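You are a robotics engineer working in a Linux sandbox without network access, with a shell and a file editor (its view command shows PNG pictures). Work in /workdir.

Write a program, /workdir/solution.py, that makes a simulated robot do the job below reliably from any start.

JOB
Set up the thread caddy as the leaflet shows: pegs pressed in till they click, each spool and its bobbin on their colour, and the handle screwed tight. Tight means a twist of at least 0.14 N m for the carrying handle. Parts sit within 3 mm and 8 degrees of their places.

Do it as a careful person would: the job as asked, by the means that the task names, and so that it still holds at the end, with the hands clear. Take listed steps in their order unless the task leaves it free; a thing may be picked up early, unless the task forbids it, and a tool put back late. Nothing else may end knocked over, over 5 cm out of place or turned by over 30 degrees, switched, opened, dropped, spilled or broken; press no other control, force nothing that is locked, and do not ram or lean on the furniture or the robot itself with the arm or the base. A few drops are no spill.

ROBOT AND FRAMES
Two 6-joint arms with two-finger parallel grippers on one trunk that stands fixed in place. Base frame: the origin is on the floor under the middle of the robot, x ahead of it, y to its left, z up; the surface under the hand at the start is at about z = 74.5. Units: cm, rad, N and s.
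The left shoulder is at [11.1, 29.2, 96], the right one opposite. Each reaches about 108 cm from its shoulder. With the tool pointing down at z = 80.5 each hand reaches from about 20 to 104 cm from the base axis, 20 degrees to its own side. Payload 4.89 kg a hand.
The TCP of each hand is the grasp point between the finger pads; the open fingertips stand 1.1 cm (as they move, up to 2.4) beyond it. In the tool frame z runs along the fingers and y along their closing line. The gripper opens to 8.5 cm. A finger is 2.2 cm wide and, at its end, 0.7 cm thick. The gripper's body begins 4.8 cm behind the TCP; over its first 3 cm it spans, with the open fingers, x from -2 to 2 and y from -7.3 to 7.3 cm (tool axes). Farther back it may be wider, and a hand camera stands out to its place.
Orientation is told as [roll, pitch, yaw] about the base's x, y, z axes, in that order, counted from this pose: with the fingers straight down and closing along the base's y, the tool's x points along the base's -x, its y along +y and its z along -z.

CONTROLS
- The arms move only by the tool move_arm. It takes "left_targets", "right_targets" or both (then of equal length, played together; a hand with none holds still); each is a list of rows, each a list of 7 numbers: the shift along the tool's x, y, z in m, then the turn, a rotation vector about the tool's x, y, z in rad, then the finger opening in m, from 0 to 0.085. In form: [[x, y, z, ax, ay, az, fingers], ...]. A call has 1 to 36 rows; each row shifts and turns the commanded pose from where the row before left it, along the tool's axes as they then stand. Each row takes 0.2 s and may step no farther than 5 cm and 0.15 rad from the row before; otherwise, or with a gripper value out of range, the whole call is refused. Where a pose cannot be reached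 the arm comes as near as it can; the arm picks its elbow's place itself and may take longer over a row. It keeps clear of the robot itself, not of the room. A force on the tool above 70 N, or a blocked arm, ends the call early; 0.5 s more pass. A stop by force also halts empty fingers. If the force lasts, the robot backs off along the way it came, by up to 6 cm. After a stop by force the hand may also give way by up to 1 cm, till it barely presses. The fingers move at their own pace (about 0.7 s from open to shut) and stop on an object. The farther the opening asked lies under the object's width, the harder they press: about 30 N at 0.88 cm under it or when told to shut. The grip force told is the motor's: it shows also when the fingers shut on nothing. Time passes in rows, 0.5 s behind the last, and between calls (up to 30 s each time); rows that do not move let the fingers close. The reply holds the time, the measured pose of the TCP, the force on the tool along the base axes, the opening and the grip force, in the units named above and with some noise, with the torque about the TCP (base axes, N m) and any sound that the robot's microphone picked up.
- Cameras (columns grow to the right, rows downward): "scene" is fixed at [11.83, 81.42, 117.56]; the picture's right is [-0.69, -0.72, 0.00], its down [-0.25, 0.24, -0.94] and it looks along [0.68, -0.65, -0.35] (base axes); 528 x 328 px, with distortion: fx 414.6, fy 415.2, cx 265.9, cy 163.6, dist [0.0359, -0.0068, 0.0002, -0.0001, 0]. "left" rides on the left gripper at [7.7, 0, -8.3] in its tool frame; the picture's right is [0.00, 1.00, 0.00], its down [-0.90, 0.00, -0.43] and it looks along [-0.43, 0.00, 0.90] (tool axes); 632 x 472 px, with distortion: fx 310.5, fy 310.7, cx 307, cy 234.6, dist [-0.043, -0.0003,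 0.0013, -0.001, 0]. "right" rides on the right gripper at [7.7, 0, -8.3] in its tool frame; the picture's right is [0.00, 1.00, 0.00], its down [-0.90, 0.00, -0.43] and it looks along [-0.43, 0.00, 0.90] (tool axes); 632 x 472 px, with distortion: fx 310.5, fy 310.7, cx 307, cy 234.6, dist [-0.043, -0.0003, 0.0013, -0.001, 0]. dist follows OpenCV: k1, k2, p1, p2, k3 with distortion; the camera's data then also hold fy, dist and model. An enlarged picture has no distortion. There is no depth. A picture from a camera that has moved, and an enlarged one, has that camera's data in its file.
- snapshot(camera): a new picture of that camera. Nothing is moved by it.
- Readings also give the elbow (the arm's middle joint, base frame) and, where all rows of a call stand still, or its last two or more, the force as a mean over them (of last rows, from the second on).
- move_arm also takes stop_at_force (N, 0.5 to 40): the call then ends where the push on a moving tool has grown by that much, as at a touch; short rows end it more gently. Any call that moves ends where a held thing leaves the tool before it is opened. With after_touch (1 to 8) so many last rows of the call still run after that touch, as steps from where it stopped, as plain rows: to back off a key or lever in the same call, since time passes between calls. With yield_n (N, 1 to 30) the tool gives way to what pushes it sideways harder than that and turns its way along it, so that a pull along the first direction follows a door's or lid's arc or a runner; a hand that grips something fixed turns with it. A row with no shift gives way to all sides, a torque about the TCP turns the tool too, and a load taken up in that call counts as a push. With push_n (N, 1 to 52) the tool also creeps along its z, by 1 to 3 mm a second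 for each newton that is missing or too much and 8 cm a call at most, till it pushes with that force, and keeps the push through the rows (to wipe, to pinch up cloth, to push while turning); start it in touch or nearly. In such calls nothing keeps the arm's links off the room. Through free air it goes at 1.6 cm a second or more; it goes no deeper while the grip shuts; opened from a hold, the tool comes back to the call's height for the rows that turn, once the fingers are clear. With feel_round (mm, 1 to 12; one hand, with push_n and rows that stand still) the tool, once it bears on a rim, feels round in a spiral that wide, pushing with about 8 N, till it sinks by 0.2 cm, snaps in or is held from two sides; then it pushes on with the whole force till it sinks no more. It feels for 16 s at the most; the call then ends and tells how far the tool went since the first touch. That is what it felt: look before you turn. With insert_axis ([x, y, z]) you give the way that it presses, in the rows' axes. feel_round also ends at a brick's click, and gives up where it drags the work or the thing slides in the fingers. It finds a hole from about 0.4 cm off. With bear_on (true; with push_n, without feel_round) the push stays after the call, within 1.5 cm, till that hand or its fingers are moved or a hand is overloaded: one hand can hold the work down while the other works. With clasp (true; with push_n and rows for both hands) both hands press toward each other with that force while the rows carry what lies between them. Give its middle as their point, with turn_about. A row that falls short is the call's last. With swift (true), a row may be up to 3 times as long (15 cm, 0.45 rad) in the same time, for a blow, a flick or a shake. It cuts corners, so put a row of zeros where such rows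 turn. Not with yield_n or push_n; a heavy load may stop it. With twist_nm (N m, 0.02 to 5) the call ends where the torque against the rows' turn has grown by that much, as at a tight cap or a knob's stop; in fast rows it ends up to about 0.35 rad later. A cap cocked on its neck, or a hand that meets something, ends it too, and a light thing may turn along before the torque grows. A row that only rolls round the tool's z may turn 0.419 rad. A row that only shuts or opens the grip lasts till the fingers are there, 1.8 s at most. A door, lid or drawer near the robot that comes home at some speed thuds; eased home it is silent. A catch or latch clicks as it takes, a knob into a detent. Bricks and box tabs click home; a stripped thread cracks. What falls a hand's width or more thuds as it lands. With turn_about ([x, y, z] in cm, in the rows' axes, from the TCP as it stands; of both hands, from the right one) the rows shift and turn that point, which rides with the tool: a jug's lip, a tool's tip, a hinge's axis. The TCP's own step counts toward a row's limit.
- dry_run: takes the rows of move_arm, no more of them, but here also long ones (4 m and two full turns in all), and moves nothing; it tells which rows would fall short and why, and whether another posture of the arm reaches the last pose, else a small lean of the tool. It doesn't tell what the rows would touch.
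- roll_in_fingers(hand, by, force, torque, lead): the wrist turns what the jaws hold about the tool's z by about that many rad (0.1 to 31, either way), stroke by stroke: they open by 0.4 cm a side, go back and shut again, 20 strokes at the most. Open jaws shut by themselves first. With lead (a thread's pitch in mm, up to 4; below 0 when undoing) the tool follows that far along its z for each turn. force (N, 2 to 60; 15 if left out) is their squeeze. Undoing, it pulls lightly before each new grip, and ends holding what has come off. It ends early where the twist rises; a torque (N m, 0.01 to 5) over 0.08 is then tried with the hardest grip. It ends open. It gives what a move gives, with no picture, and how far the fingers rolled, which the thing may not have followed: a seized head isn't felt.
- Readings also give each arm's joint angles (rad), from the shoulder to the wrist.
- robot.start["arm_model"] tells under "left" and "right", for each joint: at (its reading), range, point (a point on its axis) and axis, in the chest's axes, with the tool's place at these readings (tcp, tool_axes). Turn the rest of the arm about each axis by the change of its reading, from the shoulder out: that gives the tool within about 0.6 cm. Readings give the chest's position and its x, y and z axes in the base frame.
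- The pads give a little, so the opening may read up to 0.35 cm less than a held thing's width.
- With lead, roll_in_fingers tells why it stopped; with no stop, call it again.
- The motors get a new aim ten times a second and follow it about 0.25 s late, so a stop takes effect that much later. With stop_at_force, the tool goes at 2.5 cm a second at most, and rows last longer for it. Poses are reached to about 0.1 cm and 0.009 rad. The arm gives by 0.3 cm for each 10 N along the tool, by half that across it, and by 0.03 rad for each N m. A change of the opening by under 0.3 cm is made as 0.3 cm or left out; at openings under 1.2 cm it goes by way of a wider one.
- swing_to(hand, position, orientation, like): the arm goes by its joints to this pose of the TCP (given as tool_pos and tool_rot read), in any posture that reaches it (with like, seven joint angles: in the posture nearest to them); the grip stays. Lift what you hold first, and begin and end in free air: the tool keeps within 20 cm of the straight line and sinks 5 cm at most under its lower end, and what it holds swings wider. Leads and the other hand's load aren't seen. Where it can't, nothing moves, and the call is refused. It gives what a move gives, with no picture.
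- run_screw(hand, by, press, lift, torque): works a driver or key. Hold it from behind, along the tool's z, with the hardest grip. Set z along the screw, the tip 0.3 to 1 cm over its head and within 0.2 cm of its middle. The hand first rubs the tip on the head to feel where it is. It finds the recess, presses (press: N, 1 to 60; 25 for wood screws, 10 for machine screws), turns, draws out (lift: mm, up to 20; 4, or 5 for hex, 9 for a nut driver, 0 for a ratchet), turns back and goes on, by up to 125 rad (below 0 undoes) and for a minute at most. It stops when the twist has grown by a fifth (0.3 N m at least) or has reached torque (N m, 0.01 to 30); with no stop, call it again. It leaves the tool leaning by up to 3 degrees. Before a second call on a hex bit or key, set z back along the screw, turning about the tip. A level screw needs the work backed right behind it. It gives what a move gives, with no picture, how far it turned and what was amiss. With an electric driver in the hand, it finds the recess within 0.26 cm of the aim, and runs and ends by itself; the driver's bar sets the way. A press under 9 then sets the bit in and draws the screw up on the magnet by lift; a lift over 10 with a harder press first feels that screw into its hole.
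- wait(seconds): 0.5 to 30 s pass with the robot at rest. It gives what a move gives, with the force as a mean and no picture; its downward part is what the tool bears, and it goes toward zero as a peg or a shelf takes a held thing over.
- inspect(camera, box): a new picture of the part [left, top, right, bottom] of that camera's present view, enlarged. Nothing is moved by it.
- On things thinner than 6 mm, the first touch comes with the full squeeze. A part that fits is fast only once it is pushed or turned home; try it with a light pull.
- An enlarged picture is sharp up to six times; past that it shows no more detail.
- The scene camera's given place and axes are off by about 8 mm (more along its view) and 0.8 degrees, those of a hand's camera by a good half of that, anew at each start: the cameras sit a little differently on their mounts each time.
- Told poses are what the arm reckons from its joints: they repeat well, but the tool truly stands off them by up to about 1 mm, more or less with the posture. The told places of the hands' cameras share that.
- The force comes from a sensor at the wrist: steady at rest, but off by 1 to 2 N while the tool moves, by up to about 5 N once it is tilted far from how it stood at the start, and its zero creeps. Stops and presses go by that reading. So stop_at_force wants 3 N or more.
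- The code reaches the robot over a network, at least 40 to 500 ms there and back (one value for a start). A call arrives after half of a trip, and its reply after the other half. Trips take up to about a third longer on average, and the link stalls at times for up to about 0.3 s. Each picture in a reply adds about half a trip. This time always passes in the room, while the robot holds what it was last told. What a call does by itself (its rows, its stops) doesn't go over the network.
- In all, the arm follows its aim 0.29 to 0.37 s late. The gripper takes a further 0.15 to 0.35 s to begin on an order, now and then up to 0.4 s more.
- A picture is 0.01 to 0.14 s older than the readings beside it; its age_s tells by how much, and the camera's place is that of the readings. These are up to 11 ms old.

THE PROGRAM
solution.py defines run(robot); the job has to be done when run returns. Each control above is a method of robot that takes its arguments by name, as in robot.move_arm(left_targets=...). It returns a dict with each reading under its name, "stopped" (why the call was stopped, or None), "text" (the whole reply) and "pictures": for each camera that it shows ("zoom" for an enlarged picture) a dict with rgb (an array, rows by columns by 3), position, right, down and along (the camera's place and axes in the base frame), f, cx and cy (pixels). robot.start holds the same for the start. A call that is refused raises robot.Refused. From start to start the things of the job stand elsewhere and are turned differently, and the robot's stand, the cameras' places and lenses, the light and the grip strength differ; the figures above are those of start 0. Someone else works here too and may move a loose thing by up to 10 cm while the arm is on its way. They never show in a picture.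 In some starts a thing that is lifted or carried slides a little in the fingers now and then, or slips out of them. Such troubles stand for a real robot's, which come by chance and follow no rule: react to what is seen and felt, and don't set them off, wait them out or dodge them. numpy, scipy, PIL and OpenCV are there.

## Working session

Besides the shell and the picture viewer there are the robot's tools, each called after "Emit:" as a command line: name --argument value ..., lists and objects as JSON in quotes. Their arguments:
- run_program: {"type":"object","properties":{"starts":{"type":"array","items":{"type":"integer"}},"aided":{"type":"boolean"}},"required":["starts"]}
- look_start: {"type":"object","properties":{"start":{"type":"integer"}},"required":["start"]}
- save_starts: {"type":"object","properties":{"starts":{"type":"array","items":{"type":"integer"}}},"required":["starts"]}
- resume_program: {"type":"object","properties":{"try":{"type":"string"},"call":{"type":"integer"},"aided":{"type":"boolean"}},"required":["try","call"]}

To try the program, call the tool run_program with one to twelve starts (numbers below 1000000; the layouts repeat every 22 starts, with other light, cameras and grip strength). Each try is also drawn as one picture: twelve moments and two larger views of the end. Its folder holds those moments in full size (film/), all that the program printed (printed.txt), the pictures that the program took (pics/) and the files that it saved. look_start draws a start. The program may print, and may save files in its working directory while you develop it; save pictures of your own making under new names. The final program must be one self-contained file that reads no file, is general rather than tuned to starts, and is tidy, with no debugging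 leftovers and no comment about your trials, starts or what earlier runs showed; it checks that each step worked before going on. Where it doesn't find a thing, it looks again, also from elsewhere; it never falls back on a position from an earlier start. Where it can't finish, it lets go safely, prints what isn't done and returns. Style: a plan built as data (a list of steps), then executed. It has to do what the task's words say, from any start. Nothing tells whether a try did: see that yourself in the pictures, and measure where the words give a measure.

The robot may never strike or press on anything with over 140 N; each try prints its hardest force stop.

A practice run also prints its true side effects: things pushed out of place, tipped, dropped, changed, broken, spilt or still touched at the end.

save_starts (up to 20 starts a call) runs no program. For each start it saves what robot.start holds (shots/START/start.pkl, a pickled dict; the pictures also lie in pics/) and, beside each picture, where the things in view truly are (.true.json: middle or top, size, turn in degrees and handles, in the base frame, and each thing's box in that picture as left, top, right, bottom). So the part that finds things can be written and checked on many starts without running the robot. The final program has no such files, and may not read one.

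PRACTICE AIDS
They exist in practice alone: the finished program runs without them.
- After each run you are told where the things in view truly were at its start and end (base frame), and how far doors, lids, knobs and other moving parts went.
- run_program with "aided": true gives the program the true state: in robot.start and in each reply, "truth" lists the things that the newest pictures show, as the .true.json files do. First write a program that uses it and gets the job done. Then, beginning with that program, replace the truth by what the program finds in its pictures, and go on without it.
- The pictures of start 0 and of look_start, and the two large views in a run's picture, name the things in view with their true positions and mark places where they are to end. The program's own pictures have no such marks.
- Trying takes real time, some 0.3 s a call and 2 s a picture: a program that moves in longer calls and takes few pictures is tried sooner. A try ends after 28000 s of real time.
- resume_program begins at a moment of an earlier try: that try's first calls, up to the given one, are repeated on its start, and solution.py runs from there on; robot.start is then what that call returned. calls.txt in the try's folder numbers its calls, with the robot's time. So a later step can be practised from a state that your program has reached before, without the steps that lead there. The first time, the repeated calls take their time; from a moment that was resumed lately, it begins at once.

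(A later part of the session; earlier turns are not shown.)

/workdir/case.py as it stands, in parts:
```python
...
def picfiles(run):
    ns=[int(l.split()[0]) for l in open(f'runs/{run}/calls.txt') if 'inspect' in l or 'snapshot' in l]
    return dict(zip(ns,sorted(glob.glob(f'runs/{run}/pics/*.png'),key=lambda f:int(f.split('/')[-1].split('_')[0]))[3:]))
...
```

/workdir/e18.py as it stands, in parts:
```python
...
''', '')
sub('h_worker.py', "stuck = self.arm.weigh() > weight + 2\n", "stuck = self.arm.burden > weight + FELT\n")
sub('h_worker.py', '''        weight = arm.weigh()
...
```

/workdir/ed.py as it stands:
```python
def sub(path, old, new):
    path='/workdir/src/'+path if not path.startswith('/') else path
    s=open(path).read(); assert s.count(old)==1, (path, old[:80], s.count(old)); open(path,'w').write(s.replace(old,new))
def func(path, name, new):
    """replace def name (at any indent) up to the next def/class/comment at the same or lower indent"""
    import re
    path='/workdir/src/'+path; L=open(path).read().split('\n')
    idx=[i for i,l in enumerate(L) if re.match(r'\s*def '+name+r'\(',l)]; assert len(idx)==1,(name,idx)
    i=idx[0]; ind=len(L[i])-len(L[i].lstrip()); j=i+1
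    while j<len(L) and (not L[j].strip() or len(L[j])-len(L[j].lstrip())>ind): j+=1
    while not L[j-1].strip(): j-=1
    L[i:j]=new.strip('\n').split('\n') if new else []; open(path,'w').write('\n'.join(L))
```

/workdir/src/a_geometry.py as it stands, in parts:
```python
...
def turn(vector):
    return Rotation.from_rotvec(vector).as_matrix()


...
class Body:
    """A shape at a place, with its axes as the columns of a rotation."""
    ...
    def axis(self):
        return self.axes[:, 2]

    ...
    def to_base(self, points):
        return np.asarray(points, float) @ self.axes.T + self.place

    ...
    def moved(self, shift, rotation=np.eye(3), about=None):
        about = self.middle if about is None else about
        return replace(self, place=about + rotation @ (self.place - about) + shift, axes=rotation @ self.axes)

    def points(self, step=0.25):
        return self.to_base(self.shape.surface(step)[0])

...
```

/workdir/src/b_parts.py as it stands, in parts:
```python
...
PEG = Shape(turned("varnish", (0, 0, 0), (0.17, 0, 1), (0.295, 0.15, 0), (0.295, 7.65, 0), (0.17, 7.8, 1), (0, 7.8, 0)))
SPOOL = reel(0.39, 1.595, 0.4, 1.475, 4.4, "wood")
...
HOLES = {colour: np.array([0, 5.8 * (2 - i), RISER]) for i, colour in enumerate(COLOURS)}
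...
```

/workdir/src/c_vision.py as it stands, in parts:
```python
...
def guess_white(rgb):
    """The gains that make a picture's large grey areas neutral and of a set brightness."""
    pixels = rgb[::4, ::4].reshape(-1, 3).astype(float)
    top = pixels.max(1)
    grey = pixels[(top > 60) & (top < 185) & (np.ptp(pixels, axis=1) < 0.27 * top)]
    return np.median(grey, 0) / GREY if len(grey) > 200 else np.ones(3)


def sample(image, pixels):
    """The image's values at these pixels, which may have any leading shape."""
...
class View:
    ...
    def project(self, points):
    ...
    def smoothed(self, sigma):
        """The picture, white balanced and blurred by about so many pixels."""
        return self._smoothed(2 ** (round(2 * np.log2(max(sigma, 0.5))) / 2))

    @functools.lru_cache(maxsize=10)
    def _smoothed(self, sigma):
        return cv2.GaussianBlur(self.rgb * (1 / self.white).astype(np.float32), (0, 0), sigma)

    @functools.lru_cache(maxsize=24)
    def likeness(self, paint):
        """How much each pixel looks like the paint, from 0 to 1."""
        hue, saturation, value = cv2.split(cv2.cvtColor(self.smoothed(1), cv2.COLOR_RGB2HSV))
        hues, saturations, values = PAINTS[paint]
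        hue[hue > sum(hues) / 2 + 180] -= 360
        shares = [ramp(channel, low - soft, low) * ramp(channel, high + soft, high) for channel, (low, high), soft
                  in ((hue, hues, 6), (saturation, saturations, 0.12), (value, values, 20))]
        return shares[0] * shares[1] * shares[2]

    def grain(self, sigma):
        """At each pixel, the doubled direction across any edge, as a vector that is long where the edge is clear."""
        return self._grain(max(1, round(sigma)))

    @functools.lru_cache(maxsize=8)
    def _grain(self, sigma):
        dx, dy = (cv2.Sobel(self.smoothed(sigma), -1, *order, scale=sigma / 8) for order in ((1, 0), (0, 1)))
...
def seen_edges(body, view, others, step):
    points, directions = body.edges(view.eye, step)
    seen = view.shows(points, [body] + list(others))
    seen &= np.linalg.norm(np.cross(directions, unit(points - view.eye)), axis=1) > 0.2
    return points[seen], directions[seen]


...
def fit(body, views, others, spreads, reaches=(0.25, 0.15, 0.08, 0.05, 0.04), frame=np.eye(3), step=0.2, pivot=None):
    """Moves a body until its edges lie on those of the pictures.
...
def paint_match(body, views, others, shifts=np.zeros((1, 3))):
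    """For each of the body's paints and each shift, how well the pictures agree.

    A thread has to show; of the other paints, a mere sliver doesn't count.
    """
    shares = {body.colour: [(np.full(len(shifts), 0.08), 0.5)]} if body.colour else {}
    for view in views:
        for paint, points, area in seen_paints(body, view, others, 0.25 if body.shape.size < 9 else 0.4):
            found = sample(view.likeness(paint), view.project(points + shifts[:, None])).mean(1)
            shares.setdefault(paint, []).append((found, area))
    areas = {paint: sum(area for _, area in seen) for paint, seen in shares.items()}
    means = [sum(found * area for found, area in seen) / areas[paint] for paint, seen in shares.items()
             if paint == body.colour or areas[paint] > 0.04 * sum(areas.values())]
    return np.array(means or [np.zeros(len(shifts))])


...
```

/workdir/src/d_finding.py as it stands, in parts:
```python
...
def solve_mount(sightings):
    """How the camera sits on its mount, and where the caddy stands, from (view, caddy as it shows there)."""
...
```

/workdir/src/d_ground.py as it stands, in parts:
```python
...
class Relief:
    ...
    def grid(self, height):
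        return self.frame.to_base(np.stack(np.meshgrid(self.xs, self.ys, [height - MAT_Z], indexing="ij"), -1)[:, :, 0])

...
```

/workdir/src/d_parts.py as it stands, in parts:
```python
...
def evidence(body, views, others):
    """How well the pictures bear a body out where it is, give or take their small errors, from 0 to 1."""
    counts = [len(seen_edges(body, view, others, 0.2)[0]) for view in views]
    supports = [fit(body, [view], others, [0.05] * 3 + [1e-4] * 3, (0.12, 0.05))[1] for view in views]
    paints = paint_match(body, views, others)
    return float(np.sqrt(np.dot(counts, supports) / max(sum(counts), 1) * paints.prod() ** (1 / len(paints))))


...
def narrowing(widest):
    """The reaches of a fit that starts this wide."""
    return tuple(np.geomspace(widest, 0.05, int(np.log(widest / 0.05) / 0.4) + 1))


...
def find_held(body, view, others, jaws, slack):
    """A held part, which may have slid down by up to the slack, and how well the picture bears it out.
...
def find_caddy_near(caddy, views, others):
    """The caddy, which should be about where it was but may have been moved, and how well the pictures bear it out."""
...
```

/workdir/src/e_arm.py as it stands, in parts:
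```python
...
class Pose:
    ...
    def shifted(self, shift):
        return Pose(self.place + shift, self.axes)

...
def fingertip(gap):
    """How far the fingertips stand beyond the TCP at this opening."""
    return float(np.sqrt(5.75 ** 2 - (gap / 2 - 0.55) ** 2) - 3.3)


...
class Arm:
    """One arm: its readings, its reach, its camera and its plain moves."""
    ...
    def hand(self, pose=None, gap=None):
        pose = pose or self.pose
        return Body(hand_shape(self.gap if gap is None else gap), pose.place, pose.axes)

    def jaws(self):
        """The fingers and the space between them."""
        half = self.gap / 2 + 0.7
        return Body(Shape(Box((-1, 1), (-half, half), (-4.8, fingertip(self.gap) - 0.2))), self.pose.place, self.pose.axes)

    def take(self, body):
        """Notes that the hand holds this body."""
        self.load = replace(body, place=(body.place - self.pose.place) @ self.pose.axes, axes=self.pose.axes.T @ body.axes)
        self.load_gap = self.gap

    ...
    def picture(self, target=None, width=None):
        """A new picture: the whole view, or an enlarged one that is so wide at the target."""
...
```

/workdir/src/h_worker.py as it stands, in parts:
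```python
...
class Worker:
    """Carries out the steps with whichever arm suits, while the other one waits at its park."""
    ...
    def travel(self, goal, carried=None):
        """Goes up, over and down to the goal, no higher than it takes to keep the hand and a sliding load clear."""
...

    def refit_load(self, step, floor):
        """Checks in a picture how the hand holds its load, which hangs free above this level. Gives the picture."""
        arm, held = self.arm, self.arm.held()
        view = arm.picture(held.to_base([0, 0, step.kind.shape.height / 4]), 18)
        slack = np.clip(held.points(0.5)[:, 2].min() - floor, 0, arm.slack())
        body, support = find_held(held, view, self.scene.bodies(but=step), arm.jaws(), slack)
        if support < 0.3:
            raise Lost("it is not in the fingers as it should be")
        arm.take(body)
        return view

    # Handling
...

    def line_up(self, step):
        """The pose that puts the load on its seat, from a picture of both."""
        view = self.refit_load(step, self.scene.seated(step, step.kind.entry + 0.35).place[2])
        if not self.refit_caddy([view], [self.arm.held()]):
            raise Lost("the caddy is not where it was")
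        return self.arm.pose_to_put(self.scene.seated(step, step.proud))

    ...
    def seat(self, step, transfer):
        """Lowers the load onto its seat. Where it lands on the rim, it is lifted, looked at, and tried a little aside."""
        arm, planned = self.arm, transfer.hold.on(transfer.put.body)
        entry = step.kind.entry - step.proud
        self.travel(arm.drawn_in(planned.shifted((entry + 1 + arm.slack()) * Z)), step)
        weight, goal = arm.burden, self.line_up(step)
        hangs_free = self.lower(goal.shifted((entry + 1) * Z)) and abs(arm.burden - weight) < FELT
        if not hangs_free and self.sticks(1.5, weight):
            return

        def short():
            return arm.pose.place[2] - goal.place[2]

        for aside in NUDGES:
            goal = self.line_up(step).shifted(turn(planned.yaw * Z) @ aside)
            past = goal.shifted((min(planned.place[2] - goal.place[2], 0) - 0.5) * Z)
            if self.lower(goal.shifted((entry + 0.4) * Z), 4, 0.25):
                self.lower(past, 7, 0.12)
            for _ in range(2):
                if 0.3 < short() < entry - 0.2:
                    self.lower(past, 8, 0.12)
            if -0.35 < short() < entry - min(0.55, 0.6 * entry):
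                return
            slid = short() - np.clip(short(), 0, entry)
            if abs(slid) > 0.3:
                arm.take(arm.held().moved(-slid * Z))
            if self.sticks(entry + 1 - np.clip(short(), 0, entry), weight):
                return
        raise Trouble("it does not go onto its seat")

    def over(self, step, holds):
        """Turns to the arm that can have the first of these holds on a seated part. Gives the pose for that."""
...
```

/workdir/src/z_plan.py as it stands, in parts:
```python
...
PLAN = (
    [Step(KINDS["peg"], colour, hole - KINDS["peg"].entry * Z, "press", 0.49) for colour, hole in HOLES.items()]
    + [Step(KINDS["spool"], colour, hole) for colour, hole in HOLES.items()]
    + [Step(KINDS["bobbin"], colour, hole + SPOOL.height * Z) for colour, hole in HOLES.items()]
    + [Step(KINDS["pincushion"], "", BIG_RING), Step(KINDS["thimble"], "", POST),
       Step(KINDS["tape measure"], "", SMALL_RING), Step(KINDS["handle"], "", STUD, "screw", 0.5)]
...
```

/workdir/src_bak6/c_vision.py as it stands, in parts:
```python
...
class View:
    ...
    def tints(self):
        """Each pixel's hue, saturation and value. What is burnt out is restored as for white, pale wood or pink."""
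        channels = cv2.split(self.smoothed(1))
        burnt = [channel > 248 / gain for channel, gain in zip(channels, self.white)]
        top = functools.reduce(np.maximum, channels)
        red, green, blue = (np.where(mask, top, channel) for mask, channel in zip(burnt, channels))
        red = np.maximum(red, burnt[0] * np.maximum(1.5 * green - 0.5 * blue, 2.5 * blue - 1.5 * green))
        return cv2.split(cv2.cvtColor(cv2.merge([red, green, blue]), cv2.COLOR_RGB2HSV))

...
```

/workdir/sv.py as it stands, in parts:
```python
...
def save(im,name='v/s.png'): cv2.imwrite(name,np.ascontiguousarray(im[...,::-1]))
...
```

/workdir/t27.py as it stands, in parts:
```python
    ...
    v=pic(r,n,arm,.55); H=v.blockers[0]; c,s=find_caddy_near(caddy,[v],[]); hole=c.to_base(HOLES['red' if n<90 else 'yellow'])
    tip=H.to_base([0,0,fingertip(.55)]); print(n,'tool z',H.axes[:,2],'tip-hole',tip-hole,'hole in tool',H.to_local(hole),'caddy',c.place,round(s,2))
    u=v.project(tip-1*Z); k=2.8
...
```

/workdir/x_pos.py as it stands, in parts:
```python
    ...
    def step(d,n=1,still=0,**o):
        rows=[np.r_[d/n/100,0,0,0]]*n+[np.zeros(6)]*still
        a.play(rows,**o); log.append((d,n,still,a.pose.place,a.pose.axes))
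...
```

```bash
cd /workdir && export OMP_NUM_THREADS=1 OPENBLAS_NUM_THREADS=1; cat > t40.py <<'E'
from case import *
R='040_start131'; F=picfiles(R); T={int(l.split()[0]):float(l.split()[1]) for l in open(f'runs/{R}/calls.txt')}
ns=list(F)
# single pictures (not survey pairs)
single=[n for n in ns if n-1 not in F and n+1 not in F]
if __name__=='__main__':
    print([(n,int(T[n])) for n in single if T[n]<3300])
E
python t40.py
```

```text
[(5, 13), (7, 17), (9, 21), (11, 25), (15, 38), (17, 42), (19, 45), (21, 49), (123, 327), (125, 332), (127, 338), (129, 343), (133, 352), (135, 356), (140, 364), (145, 371), (149, 378), (153, 383), (157, 389), (161, 395), (165, 402), (169, 408), (173, 414), (177, 420), (214, 519), (216, 524), (218, 532), (223, 543), (227, 552), (229, 554), (242, 583), (244, 588), (246, 591), (248, 596), (252, 604), (254, 608), (259, 616), (264, 623), (269, 631), (274, 639), (279, 647), (284, 655), (293, 671), (298, 679), (302, 685), (306, 691), (343, 792), (345, 797), (347, 809), (352, 820), (356, 829), (358, 832), (371, 860), (373, 865), (375, 869), (377, 873), (381, 881), (383, 885), (396, 913), (398, 918), (400, 922), (402, 927), (406, 935), (408, 939), (421, 967), (423, 972), (425, 978), (427, 982), (431, 990), (433, 994), (438, 1002), (443, 1011), (459, 1046), (461, 1051), (463, 1057), (465, 1061), (469, 1070), (471, 1073), (478, 1096), (480, 1100), (482, 1106), (586, 1384), (588, 1390), (691, 1671), (693, 1677), (796, 1956), (798, 1962), (901, 2242), (903, 2248), (1006, 2527), (1008, 2534), (1010, 2542), (1012, 2547), (1016, 2556), (1018, 2559), (1025, 2582), (1027, 2586), (1029, 2591), (1031, 2596), (1033, 2601), (1037, 2610), (1039, 2613), (1046, 2635), (1048, 2640), (1050, 2645), (1052, 2649), (1054, 2654), (1058, 2665), (1060, 2668), (1067,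 2690), (1170, 2957), (1172, 2962), (1174, 2967), (1176, 2972), (1279, 3242), (1281, 3247), (1283, 3251), (1285, 3256), (1289, 3266), (1291, 3269), (1298, 3292), (1300, 3296)]
```

```bash
cd /workdir && export OMP_NUM_THREADS=1 OPENBLAS_NUM_THREADS=1; cat > t41.py <<'E'
from t40 import *
w=Worker(FakeRobot,PLAN); Lf,Rt=w.arms
def cal(arm,ns,verbose=False):
    arm.mount=np.zeros(6); V=[pic(R,n,arm,8.5) for n in ns]
    W=[guess_white(v.rgb) for v in V]; arm.white=np.median(W,0)
    for v in V: v.white=arm.white
    S=[(v,s) for v,s in zip(V,map(spot_caddy,V)) if s]
    arm.mount,c,e=solve_mount(S)
    if verbose: print(arm.side,np.array(W).mean(1),arm.white,len(S),arm.mount.round(3),c.place,np.degrees(c.yaw),round(e,3))
    return c
cR=cal(Rt,[5,7,9,11],__name__=='__main__'); cL=cal(Lf,[15,17,19,21],__name__=='__main__')
if __name__=='__main__':
    ims=[]
    for n in (17,135,149,229,586,588,1006,1008,1170):
        im=cv2.resize(cv2.imread(F[n])[...,::-1],(474,354),interpolation=cv2.INTER_AREA); cv2.putText(im,f'{n}',(5,20),0,.6,(255,0,0),2); ims.append(im)
    save(grid(ims,3))
    b=Body(SPOOL,np.array([42.3,49.5,75.2]),np.eye(3),'yellow')
    for ns in ((586,588),(1006,1008)):
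        V=[pic(R,n,Lf,8.5) for n in ns]; b2,s=fit(b,V,[],(.2,.2,.01,1e-3,1e-3,1e-3),narrowing(.3))
        print(ns,b2.place,round(s,2),paint_match(b2,V,[]).T,round(evidence(b2,V,[]),2))
E
python t41.py
```

```text
right [0.93 0.92 0.88 1.  ] [0.95 0.93 0.9 ] 4 [-0.04  0.   -0.13  0.   -0.01  0.01] [68.89 19.73 75.2 ] 9.915430664714348 0.018
left [1.07 1.26 1.25 1.26] [1.34 1.25 1.17] 4 [ 0.01 -0.19 -0.56  0.    0.    0.  ] [68.85 19.74 75.2 ] 9.88545560502933 0.022
(586, 588) [42.27 49.57 75.21] 0.57 [[0.33 0.22]] 0.49
(1006, 1008) [42.27 49.57 75.2 ] 0.58 [[0.38 0.23]] 0.5
```

View /workdir/v/s.png

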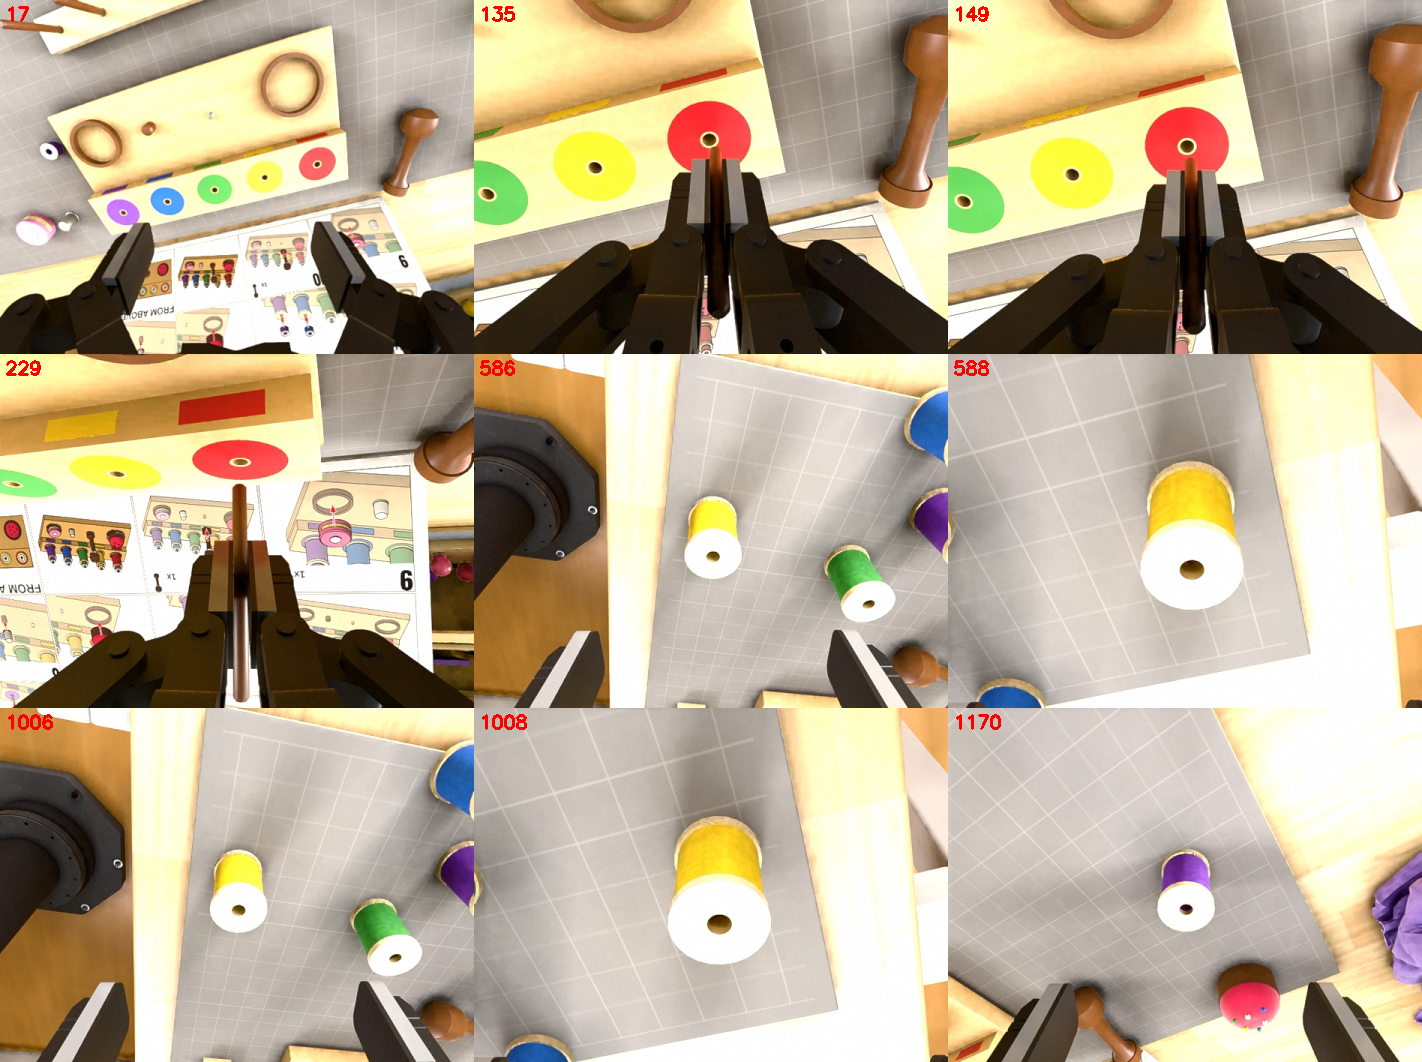

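```bash
cd /workdir && export OMP_NUM_THREADS=1 OPENBLAS_NUM_THREADS=1; cat > t42.py <<'E'
from t41 import *
ims=[]
for seq,col in (((133,135,140,145,149,153,157,161),'red'),((252,254,259,264),'yellow'),((381,383),'green')):
  load=None; c=cL
  for n in seq:
    v=pic(R,n,Lf,.58); h=v.blockers[0]; Lf.pose=Pose(h.place,h.axes); Lf.gap=.58
    if load is None:
        Lf.take(Body(PEG,h.place+(fingertip(.6)-1.9)*h.axes[:,2]-4.1*Z)); load=1
    held=Lf.held(); floor=c.to_base(HOLES[col])[2]+.35
    slack=np.clip(held.points(.5)[:,2].min()-floor,0,Lf.slack())
    b,s=find_held(held,v,[c],Lf.jaws(),slack); Lf.take(b)
    c,cs=find_caddy_near(c,[v],[b])
    print(n,'tcp',h.place,'load',Lf.load.place,Lf.load.axis.round(3)[:2],f'{s:.2f}','caddy',c.place[:2],f'{np.degrees(c.yaw):.2f} {cs:.2f}','tip-hole',b.place-c.to_base(HOLES[col]))
    if n in (133,135,140,145,149,254,259,383):
        u=v.project(b.place); k=3.0; im=cv2.warpAffine(v.rgb,np.array([[k,0,90-k*u[0]],[0,k,110-k*u[1]]]),(180,860),flags=cv2.INTER_CUBIC)
        for bb in (b,c):
            for p in (v.project(seen_edges(bb,v,[b] if bb is c else [],.25)[0])-u)*k+[90,110]: cv2.circle(im,(int(p[0]*8),int(p[1]*8)),8,(0,255,255),-1,cv2.LINE_AA,3)
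        cv2.putText(im,str(n),(5,20),0,.6,(0,0,255),2); ims.append(im)
save(grid(ims,8))
E
python t42.py
```

```text
133 tcp [66.89 31.28 90.18] load [-0.08  0.02  4.6 ] [-0.01  0.01] 0.68 caddy [68.86 19.77] 9.86 0.94 tip-hole [0.08 0.1  6.55]
135 tcp [67.22 31.29 84.13] load [-0.03  0.09  4.58] [-0.01 -0.01] 0.64 caddy [68.86 19.76] 9.83 0.95 tip-hole [0.26 0.28 0.52]
140 tcp [67.17 31.16 84.56] load [0.08 0.13 4.57] [-0.03 -0.01] 0.64 caddy [68.87 19.74] 9.85 0.95 tip-hole [0.08 0.2  0.97]
145 tcp [67.63 31.13 84.52] load [-0.03  0.11  4.57] [-0.01 -0.01] 0.72 caddy [68.87 19.75] 9.85 0.93 tip-hole [0.56 0.15 0.93]
149 tcp [67.39 31.18 84.5 ] load [-0.03  0.11  4.56] [-0.01 -0.01] 0.69 caddy [68.86 19.75] 9.85 0.94 tip-hole [0.31 0.19 0.91]
153 tcp [67.71 31.23 84.47] load [-0.03  0.09  4.55] [-0.01 -0.01] 0.66 caddy [68.86 19.77] 9.84 0.95 tip-hole [0.59 0.23 0.9 ]
157 tcp [67.79 31.1  84.48] load [-0.02  0.09  4.54] [-0.02 -0.01] 0.64 caddy [68.85 19.76] 9.85 0.93 tip-hole [0.49 0.1  0.93]
161 tcp [67.97 31.12 84.52] load [0.03 0.08 4.52] [-0.03 -0.  ] 0.66 caddy [68.87 19.75] 9.86 0.93 tip-hole [0.59 0.1  1.01]
252 tcp [67.88 25.58 90.22] load [-0.14  0.03  4.62] [0. 0.] 0.65 caddy [68.89 19.76] 9.85 0.93 tip-hole [0.12 0.05 6.57]
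254 tcp [67.86 25.59 84.61] load [-0.15  0.03  4.62] [0. 0.] 0.66 caddy [68.89 19.75] 9.86 0.74 tip-hole [0.11 0.12 0.96]
259 tcp [67.93 25.51 84.61] load [-0.15  0.04  4.62] [0. 0.] 0.69 caddy [68.88 19.76] 9.87 0.75 tip-hole [ 0.21 -0.05  0.96]
264 tcp [68.07 25.38 84.59] load [-0.16  0.04  4.63] [0. 0.] 0.70 caddy [68.89 19.77] 9.85 0.76 tip-hole [ 0.38 -0.16  0.94]
381 tcp [68.83 19.94 90.18] load [-0.1   0.03  4.65] [0.01 0.  ] 0.74 caddy [68.88 19.92] 10.01 0.94 tip-hole [0.08 0.01 6.5 ]
383 tcp [68.76 19.97 84.68] load [-0.11  0.05  4.66] [0.01 0.  ] 0.68 caddy [68.87 19.93] 10.02 0.87 tip-hole [0.03 0.04 0.98]
```

View /workdir/v/s.png

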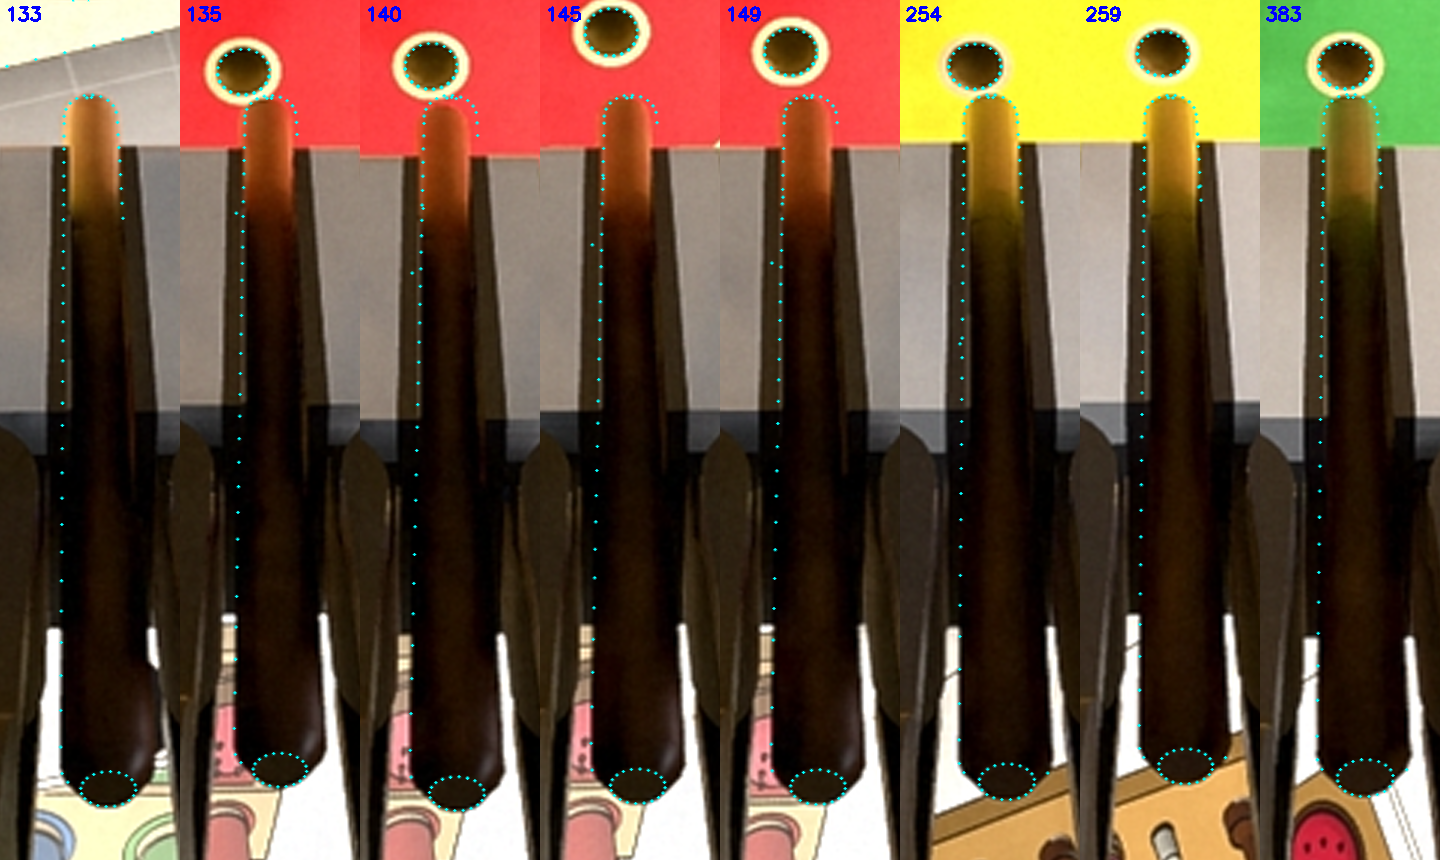

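Emit:
save_starts --starts '[131]'

```text
shots/131: start.pkl, pics/000_scene.true.json, pics/000_right.true.json, pics/000_left.true.json
```

```bash
cd /workdir && export OMP_NUM_THREADS=1 OPENBLAS_NUM_THREADS=1
cat > t43.py <<'E'
from t41 import *
st=pickle.load(open(glob.glob('shots/*131/start.pkl')[0],'rb'))
class FR: start=st
A=Arm(FR,'left'); A.mount,A.white=Lf.mount,Lf.white; OFF=(A.camera.told_eye-A.pose.place)@A.pose.axes
def pic2(n,gap):
    v=pic(R,n,A,gap); axes=v.told_axes@A.camera_axes.T; v.blockers=[A.hand(Pose(v.told_eye-axes@OFF,axes),gap)]; return v
if __name__=='__main__':
 print(OFF)
 ims=[]
 for seq,col in (((133,135,140,145,149,153,157,161),'red'),((252,254,259,264,269,274),'yellow'),((381,383),'green'),((406,408),'blue')):
  load=None; c=cL
  for n in seq:
    v=pic2(n,.6); h=v.blockers[0]; A.pose=Pose(h.place,h.axes); A.gap=.6
    if load is None:
        A.take(Body(PEG,h.place+(fingertip(.6)-1.9)*h.axes[:,2]-4.1*Z)); load=A.load
    if 'reset' in sys.argv: A.load=load
    held=A.held(); floor=c.to_base(HOLES[col])[2]+.35
    slack=np.clip(held.points(.5)[:,2].min()-floor,0,A.slack())
    b,s=find_held(held,v,[c],A.jaws(),slack); A.take(b)
    c,cs=find_caddy_near(c,[v],[b])
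    print(n,'tcp',h.place,'load',A.load.place,A.load.axis.round(3)[:2],f'{s:.2f}','tip-hole',b.place-c.to_base(HOLES[col]))
    if n in (133,135,140,145,252,254,259,383):
        u=v.project(b.place); k=3.0; im=cv2.warpAffine(v.rgb,np.array([[k,0,90-k*u[0]],[0,k,110-k*u[1]]]),(180,860),flags=cv2.INTER_CUBIC)
        for bb in (b,c):
            for p in (v.project(seen_edges(bb,v,[b] if bb is c else [],.25)[0])-u)*k+[90,110]: cv2.circle(im,(int(p[0]*8),int(p[1]*8)),8,(0,255,255),-1,cv2.LINE_AA,3)
        cv2.putText(im,str(n),(5,20),0,.6,(0,0,255),2); ims.append(im)
 save(grid(ims,8))
E
python t43.py; echo; python t43.py reset; sed -n 150,240p src/c_vision.py | grep -v '^$' | cut -c1-150 | head -75
```

```text
[ 7.71 -0.09 -8.29]
133 tcp [66.89 31.23 90.17] load [-0.08  0.09  4.62] [ 0.   -0.01] 0.46 tip-hole [0.09 0.1  6.52]
135 tcp [67.22 31.24 84.12] load [-0.06  0.01  4.6 ] [-0.01 -0.  ] 0.42 tip-hole [0.29 0.13 0.5 ]
140 tcp [67.17 31.11 84.55] load [ 0.05 -0.04  4.58] [-0.02  0.01] 0.53 tip-hole [ 0.09 -0.04  0.95]
145 tcp [67.63 31.07 84.51] load [-0.02 -0.06  4.56] [-0.01  0.02] 0.53 tip-hole [ 0.54 -0.08  0.92]
149 tcp [67.4  31.13 84.48] load [ 0.14 -0.07  4.54] [-0.03  0.02] 0.55 tip-hole [ 0.13 -0.05  0.93]
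153 tcp [67.72 31.17 84.46] load [ 0.   -0.07  4.53] [-0.02  0.02] 0.53 tip-hole [0.55 0.   0.9 ]
157 tcp [67.79 31.04 84.47] load [-0.02 -0.07  4.52] [-0.01  0.02] 0.57 tip-hole [ 0.49 -0.13  0.94]
161 tcp [67.97 31.06 84.51] load [ 0.03 -0.08  4.5 ] [-0.03  0.02] 0.59 tip-hole [ 0.58 -0.13  1.01]
252 tcp [67.85 25.53 90.21] load [-0.09  0.01  4.62] [0. 0.] 0.43 tip-hole [ 0.04 -0.    6.56]
254 tcp [67.84 25.54 84.6 ] load [ 0.04 -0.02  4.4 ] [-0.02 -0.  ] 0.59 tip-hole [-0.1   0.12  1.17]
259 tcp [67.9  25.46 84.6 ] load [ 0.03 -0.02  4.37] [-0.02 -0.  ] 0.55 tip-hole [ 0.   -0.05  1.2 ]
264 tcp [68.05 25.33 84.58] load [ 0.03 -0.02  4.38] [-0.02 -0.  ] 0.57 tip-hole [ 0.16 -0.16  1.17]
269 tcp [67.85 25.5  84.55] load [ 0.02 -0.02  4.39] [-0.01 -0.  ] 0.57 tip-hole [ 0.02 -0.02  1.13]
274 tcp [68.07 25.56 84.55] load [ 0.02 -0.01  4.4 ] [-0.   -0.01] 0.60 tip-hole [0.29 0.07 1.13]
381 tcp [68.81 19.89 90.17] load [-0.06 -0.05  4.63] [0.   0.01] 0.51 tip-hole [-0.03 -0.1   6.51]
383 tcp [68.73 19.92 84.67] load [-0.07 -0.05  4.63] [0.01 0.01] 0.49 tip-hole [-0.09 -0.08  1.01]
406 tcp [69.92 14.13 90.16] load [-0.06 -0.04  4.62] [0.   0.01] 0.51 tip-hole [ 0.04 -0.13  6.51]
408 tcp [69.83 14.2  84.61] load [-0.05 -0.05  4.61] [0.   0.01] 0.49 tip-hole [-0.01 -0.05  0.96]

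[ 7.71 -0.09 -8.29]
133 tcp [66.89 31.23 90.17] load [-0.08  0.09  4.62] [ 0.   -0.01] 0.46 tip-hole [0.09 0.1  6.52]
135 tcp [67.22 31.24 84.12] load [ 0.02 -0.03  4.6 ] [-0.02  0.01] 0.53 tip-hole [0.2 0.1 0.5]
140 tcp [67.17 31.11 84.55] load [ 0.03 -0.04  4.6 ] [-0.02  0.01] 0.52 tip-hole [ 0.11 -0.04  0.93]
145 tcp [67.63 31.07 84.51] load [-0.05 -0.02  4.58] [-0.01  0.  ] 0.52 tip-hole [ 0.57 -0.05  0.9 ]
149 tcp [67.4  31.13 84.48] load [ 0.11 -0.04  4.58] [-0.03  0.01] 0.51 tip-hole [ 0.16 -0.02  0.88]
153 tcp [67.72 31.17 84.46] load [-0.03 -0.03  4.58] [-0.02  0.01] 0.51 tip-hole [0.58 0.04 0.86]
157 tcp [67.79 31.04 84.47] load [ 0.15 -0.04  4.26] [0.01 0.01] 0.56 tip-hole [ 0.35 -0.08  1.21]
161 tcp [67.97 31.06 84.51] load [ 0.22 -0.04  4.22] [0.   0.01] 0.56 tip-hole [ 0.42 -0.08  1.31]
252 tcp [67.85 25.53 90.21] load [-0.09  0.01  4.62] [0. 0.] 0.43 tip-hole [ 0.04 -0.    6.56]
254 tcp [67.84 25.54 84.6 ] load [ 0.08 -0.02  4.35] [-0.01 -0.  ] 0.57 tip-hole [-0.13  0.15  1.21]
259 tcp [67.9  25.46 84.6 ] load [ 0.03 -0.03  4.61] [-0.01  0.01] 0.54 tip-hole [-0.01 -0.06  0.96]
264 tcp [68.05 25.33 84.58] load [-0.1  -0.04  4.61] [-0.    0.01] 0.51 tip-hole [ 0.26 -0.25  0.94]
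269 tcp [67.85 25.5  84.55] load [ 0.03 -0.03  4.61] [-0.01  0.01] 0.54 tip-hole [ 0.02 -0.04  0.91]
274 tcp [68.07 25.56 84.55] load [ 0.11 -0.04  4.29] [0.03 0.01] 0.57 tip-hole [0.19 0.1  1.24]
381 tcp [68.81 19.89 90.17] load [-0.06 -0.05  4.63] [0.   0.01] 0.51 tip-hole [-0.03 -0.1   6.51]
383 tcp [68.73 19.92 84.67] load [ 0.03 -0.05  4.63] [-0.01  0.01] 0.50 tip-hole [-0.17 -0.02  1.  ]
406 tcp [69.92 14.13 90.16] load [-0.06 -0.04  4.62] [0.   0.01] 0.51 tip-hole [ 0.04 -0.13  6.51]
408 tcp [69.83 14.2  84.61] load [-0.05 -0.05  4.62] [0.   0.01] 0.51 tip-hole [-0.   -0.05  0.95]
@dataclass
class Edges:
    """Model edge points, the directions across them, and how far off the picture's edges lie."""
    points: np.ndarray
    across: np.ndarray
    offsets: np.ndarray
    weights: np.ndarray
def match_edges(view, points, directions, reach):
    """Looks across each model edge point, up to the reach, for the likeliest edge in the picture."""
    across = unit(np.cross(directions, points - view.eye))
    pixel = view.pixel_size(points.mean(0))
    reach = max(reach, 2.5 * pixel)
    step = max(0.7 * pixel, reach / 12)
    offsets = step * np.arange(-int(reach / step) - 2, int(reach / step) + 3)
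    image = view.smoothed(max(0.8, 0.7 * step / pixel))
    line = points[:, None] + offsets[:, None] * across[:, None]
    profile = sum(sample(image, view.project(line + k * step * directions[:, None])) for k in (-1.5, 0, 1.5)) / 3
    slope = np.linalg.norm(profile[:, 2:] - profile[:, :-2], axis=2)
    before, here, after = slope[:, :-2], slope[:, 1:-1], slope[:, 2:]
    strength = here ** 2 / (here ** 2 + 8.0 ** 2) * ((here >= before) & (here > after))
    best = (strength * here ** 0.25 * np.exp(-(offsets[2:-2] / reach) ** 2)).argmax(1)
    at = np.arange(len(points)), best
    fine = 0.5 * (before - after)[at] / np.minimum((before - 2 * here + after)[at], -1e-6)
    return Edges(points, across, offsets[2:-2][best] + step * np.clip(fine, -1, 1), strength[at])
def seen_edges(body, view, others, step):
    points, directions = body.edges(view.eye, step)
    seen = view.shows(points, [body] + list(others))
    seen &= np.linalg.norm(np.cross(directions, unit(points - view.eye)), axis=1) > 0.2
    return points[seen], directions[seen]
def robust_solve(rows, offsets, weights, scale, so_far, spreads):
    """The small change that best explains the offsets, with the total change held near zero by its spreads."""
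    change = np.zeros(rows.shape[1])
    weights = weights * min(1.0, 40 / max(weights.sum(), 1e-6)) / max(0.015, scale / 2) ** 2
    for width in (3 * scale, 2 * scale, scale, scale):
        w = weights / (1 + ((offsets - rows @ change) / width) ** 2) ** 2
        change = np.linalg.solve(rows.T @ (rows * w[:, None]) + np.diag(spreads ** -2.0),
                                 rows.T @ (w * offsets) - so_far / spreads ** 2)
    return change
def fit(body, views, others, spreads, reaches=(0.25, 0.15, 0.08, 0.05, 0.04), frame=np.eye(3), step=0.2, pivot=None):
    """Moves a body until its edges lie on those of the pictures.
    The spreads say how far it may shift along and turn about the frame's axes; it turns about the pivot, a
    point of its own. Gives the body and the share of its visible edges that the pictures bear out.
    """
    spreads, so_far, support = np.array(spreads, float), np.zeros(6), 0.0
    for reach in reaches:
        outlines = [(view, *seen_edges(body, view, others, step)) for view in views]
        found = [match_edges(*outline, reach) for outline in outlines if len(outline[1]) >= 8]
        if not found:
            return body, 0.0
        about = body.middle if pivot is None else body.to_base(pivot)
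        rows = np.concatenate([np.c_[e.across @ frame, np.cross(e.points - about, e.across) @ frame] for e in found])
        offsets, weights = np.concatenate([e.offsets for e in found]), np.concatenate([e.weights for e in found])
        scale = max(reach / 2, 0.6 * min(view.pixel_size(body.middle) for view in views))
        change = robust_solve(rows, offsets, weights, scale, so_far, spreads)
        so_far += change
        body = body.moved(frame @ change[:3], turn(frame @ change[3:]), about)
        support = float(np.mean(weights * (np.abs(offsets - rows @ change) < 1.5 * scale)))
    return body, support
def seen_paints(body, view, others, step):
    """For each of the body's paints: points spread evenly over what shows of it, and how much that is.
    Metal has a colour of its own only where it mirrors the ceiling.
    """
    points, paints, normals = body.shape.surface(step)
    points, normals = body.to_base(points), normals @ body.axes.T
    rays = unit(view.eye - points)
    facing = (rays * normals).sum(1)
    mirrors_up = 2 * facing * normals[:, 2] - rays[:, 2] > 0.2
    seen = (facing > 0.1) & (paints != "hole") & ((paints != "metal") | mirrors_up)
    seen[seen] = view.shows(points[seen], [body] + list(others))
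    for paint in sorted(set(paints[seen])):
        mine = seen & (paints == paint)
        area = np.cumsum(facing[mine])
        chosen = np.searchsorted(area, area[-1] * spread(min(len(area), 50), 1))
        yield body.colour if paint == "thread" else paint, points[mine][chosen], area[-1]
def thinned(points, most):
```

```bash
cd /workdir && export OMP_NUM_THREADS=1 OPENBLAS_NUM_THREADS=1; cat ts.py | cut -c1-200; cat > e19.py <<'E'
from ed import *
sub('c_vision.py', '''        red = np.maximum(red, burnt[0] * np.maximum(1.5 * green - 0.5 * blue, 2.5 * blue - 1.5 * green))
''', '''        pale = burnt[0] & (blue > green / 2)
        red = np.maximum(red, pale * np.maximum(1.5 * green - 0.5 * blue, 2.5 * blue - 1.5 * green))
''')
sub('c_vision.py', '''    def grain(self, sigma):
''', '''    @functools.lru_cache(maxsize=24)
    def could_be(self, paint):
        """As the likeness, but what is burnt to white passes for any pale paint."""
        if paint not in ("wood", "pink"):
            return self.likeness(paint)
        return np.maximum(self.likeness(paint), cv2.inRange(self.rgb, (248, 235, 200), (255, 255, 255)) / np.float32(320))

    def grain(self, sigma):
''')
sub('c_vision.py', "found = sample(view.likeness(paint), view.project(points + shifts[:, None])).mean(1)", "found = sample(view.could_be(paint), view.project(points + shifts[:, None])).mean(1)")
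sub('h_worker.py', '''    def refit_load(self, step, floor):
        """Checks in a picture how the hand holds its load, which hangs free above this level. Gives the picture."""
''', '''    def refit_load(self, step, floor, felt=False):
        """Checks in a picture how the hand holds its load, which hangs free above this level. Gives the picture.

        If the load's lower end has just been felt, a fit that puts it higher is passed over.
        """
''')
sub('h_worker.py', '''        arm.take(body)
        return view
''', '''        if not felt or body.place[2] < held.place[2] + 0.12:
            arm.take(body)
        return view
''')
sub('h_worker.py', "    def line_up(self, step):\n", "    def line_up(self, step, felt=False):\n")
sub('h_worker.py', "step.kind.entry + 0.35).place[2])\n", "step.kind.entry + 0.35).place[2], felt)\n")
sub('h_worker.py', '''        entry = step.kind.entry - step.proud
        self.travel(''', '''        entry, as_taken, on_rim = step.kind.entry - step.proud, arm.load, False
        self.travel(''')
sub('h_worker.py', "goal = self.line_up(step).shifted(turn(", "goal = self.line_up(step, on_rim).shifted(turn(")
sub('h_worker.py', '''            slid = short() - np.clip(short(), 0, entry)
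            if abs(slid) > 0.3:
                arm.take(arm.held().moved(-slid * Z))
''', '''            on_rim, misjudged = short() > entry - 0.15, short() - np.clip(short(), 0, entry)
            if abs(misjudged) > 0.12:
                level, arm.load = arm.held().place[2] - misjudged, as_taken
                arm.take(arm.held().moved((level - arm.held().place[2]) * Z))
''')
E
grep -n "self.rgb *=\|self.rgb," src/c_vision.py; sed -n 1,12p tf.py | cut -c1-200
```

```text
"""camera stress on saved runs"""
from case import *
import multiprocessing as mp, time
ST=dict(b13=(1.3,1.04,.95,0),bright=(1.40,1.04,.95,0),dark=(.74,1.04,.95,0),warm=(1.12,1.15,.86,0),cool=(1.12,.92,1.07,0),blur=(1.0,1.04,.95,.9))
def one(a):
    r,name=a; g,rg,bg,bl=ST[name]; want=np.array([rg,1,bg]); want*=g/want.mean(); F=picfiles(r); rng=np.random.default_rng(0)
    def tr(im,old):
        im=im.astype(np.float32)*(want/old).astype(np.float32)
        if bl: im=cv2.GaussianBlur(im,(0,0),bl)+rng.normal(0,4.5,im.shape)
        return np.clip(im+.5,0,255).astype(np.uint8)
    new={}; out=[]
    for rr,side,ns in pickle.load(open('data/cals.pkl','rb')):
        if rr==r:
            arm=Worker(FakeRobot,PLAN).arms[side]; V=[pic(r,n,arm,8.5) for n in ns]; old=np.median([guess_white(v.rgb) for v in V],0)
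            for v in V: v.rgb=tr(v.rgb,old)
            w=np.median([guess_white(v.rgb) for v in V],0); new[side]=(old,w)
            for v in V: v.white=w
            S=[(v,s) for v,s in zip(V,map(spot_caddy,V)) if s]
            if len(S)<4 or solve_mount(S)[2]>.04: out.append(f'!cal {len(S)}')
    def get(f):
        D=case(f)
        for v in D['views']:
            old,w=min(new.values(),key=lambda x:np.abs(x[0]-v.white).sum()); v.rgb=tr(v.rgb,old); v.white=w
        return D
    sv=sorted(glob.glob(f'runs/{r}/*_survey.pkl')); D=get(sv[0]); ref=restore(D['state']).scene; V=D['views']
    sc=Scene(PLAN,ref.caddy); sc.ground=map_ground(sc.caddy,V); sc.rack=find_rack(sc.caddy,V,sc.ground)
    if np.abs(sc.ground.limits-ref.ground.limits).max()>.7: out.append(f'!limits {sc.ground.limits.ravel()}')
    if not sc.rack or np.linalg.norm(sc.rack.place-ref.rack.place)>.3: out.append('!rack')
    for st,e in sc.read(V).items():
        d=np.linalg.norm(sc.loose[st].middle-ref.loose[st].middle) if e and st in ref.loose else 99
        if d>.8: out.append(f'{st.name} d{d:.1f} e{e:.2f}')
    es=[]
    for f in sorted(glob.glob(f'runs/{r}/*_look.pkl')):
        D=get(f); k=PLAN[D['step']]; s=restore(D['state']).scene; b,e=find_near(k.kind,lookalikes(k.kind,D['body']),D['views'],D['others'],s.footing()); es.append(e)
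        if e<.56 or np.linalg.norm(b.middle-D['body'].middle)>.5 or (not k.kind.reversible and b.axis@D['body'].axis<0): out.append(f'LOOK {k.name} e{e:.2f}')
    D=get(sv[-1]); s=restore(D['state']).scene; n=list(s.done); s.reopen(D['views'])
    out+=[f'REOPEN {k.name}' for k in n if k not in s.done]
    return f"{r} {name} look{np.median(es):.2f}/{min(es):.2f} "+' | '.join(out)
if __name__=='__main__':
    cv2.setNumThreads(1)
    with mp.Pool(2) as p:
        for x in p.imap(one,[(f'027_start{s}',n) for n in (sys.argv[1:] or ST) for s in (80,81,83,85,92)]): print(x,flush=True)
53:        self.rgb = picture["rgb"]
from cstat import *
import time,multiprocessing as mp
np.set_printoptions(precision=2,suppress=True,linewidth=200)
def one(s):
    S=load(s); t=time.time(); V=S['left_tiles']+S['right_tiles']; c=S['left_caddy']
    g=map_ground(c,V); rack=find_rack(c,V,g); g2=g.plus([c,rack]); g2.limits=g.limits; t1=time.time()-t
    pegs=[fit(Body(PEG,rack.to_base(h)-RACK_DEPTH*Z),V,[rack],(.1,.1,.01,.02,.02,.02))[0] for h in RACK_HOLES]
    pe=[evidence(p,framing(V,p),[rack]) for p in pegs]
    TB={(k,b.colour):(b,tl) for k,b,tl in truth_bodies(S)}
    known=list(pegs); out=[]; found={}
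    for k in KINDS.values():
        if k.name=='peg': continue
```

```bash
cd /workdir && export OMP_NUM_THREADS=1 OPENBLAS_NUM_THREADS=1; sed -i 's|cv2.inRange(self.rgb, (248, 235, 200), (255, 255, 255)) / np.float32(320)|np.float32(0.8) * (self.rgb >= (248, 235, 200)).all(2)|' e19.py && python e19.py && sed -i 's/ST=dict(/ST=dict(same=(1.0,1.04,.95,0),b155=(1.55,1.04,.95,0),/' ts.py && python t41.py && time timeout 560 python ts.py same bright b155
```

```text
right [0.93 0.92 0.88 1.  ] [0.95 0.93 0.9 ] 4 [-0.04  0.   -0.13  0.   -0.01  0.01] [68.89 19.73 75.2 ] 9.915430664714348 0.018
left [1.07 1.26 1.25 1.26] [1.34 1.25 1.17] 4 [ 0.01 -0.19 -0.56  0.    0.    0.  ] [68.85 19.74 75.2 ] 9.88545560502933 0.022
(586, 588) [42.27 49.57 75.21] 0.57 [[0.96 0.82]] 0.88
(1006, 1008) [42.27 49.57 75.2 ] 0.58 [[0.97 0.82]] 0.88
027_start80 same look0.89/0.71 
027_start81 same look0.85/0.73 
027_start83 same look0.89/0.74 
027_start85 same look0.89/0.71 
027_start92 same look0.89/0.72 
027_start80 bright look0.88/0.69 
027_start81 bright look0.86/0.73 
027_start83 bright look0.86/0.74 
027_start85 bright look0.87/0.71 
027_start92 bright look0.86/0.70 
027_start80 b155 look0.87/0.68 
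027_start81 b155 look0.86/0.72 
027_start83 b155 look0.86/0.69 !rack | peg of the red hole d13.5 e0.72 | peg of the yellow hole d13.5 e0.74 | peg of the green hole d99.0 e0.00 | peg of the blue hole d99.0 e0.00 | peg of the purple hole d99.0 e0.00
027_start85 b155 look0.87/0.72 !cal 3
027_start92 b155 look0.84/0.66 
real	6m45.761s
user	12m33.568s
sys	0m1.751s
```

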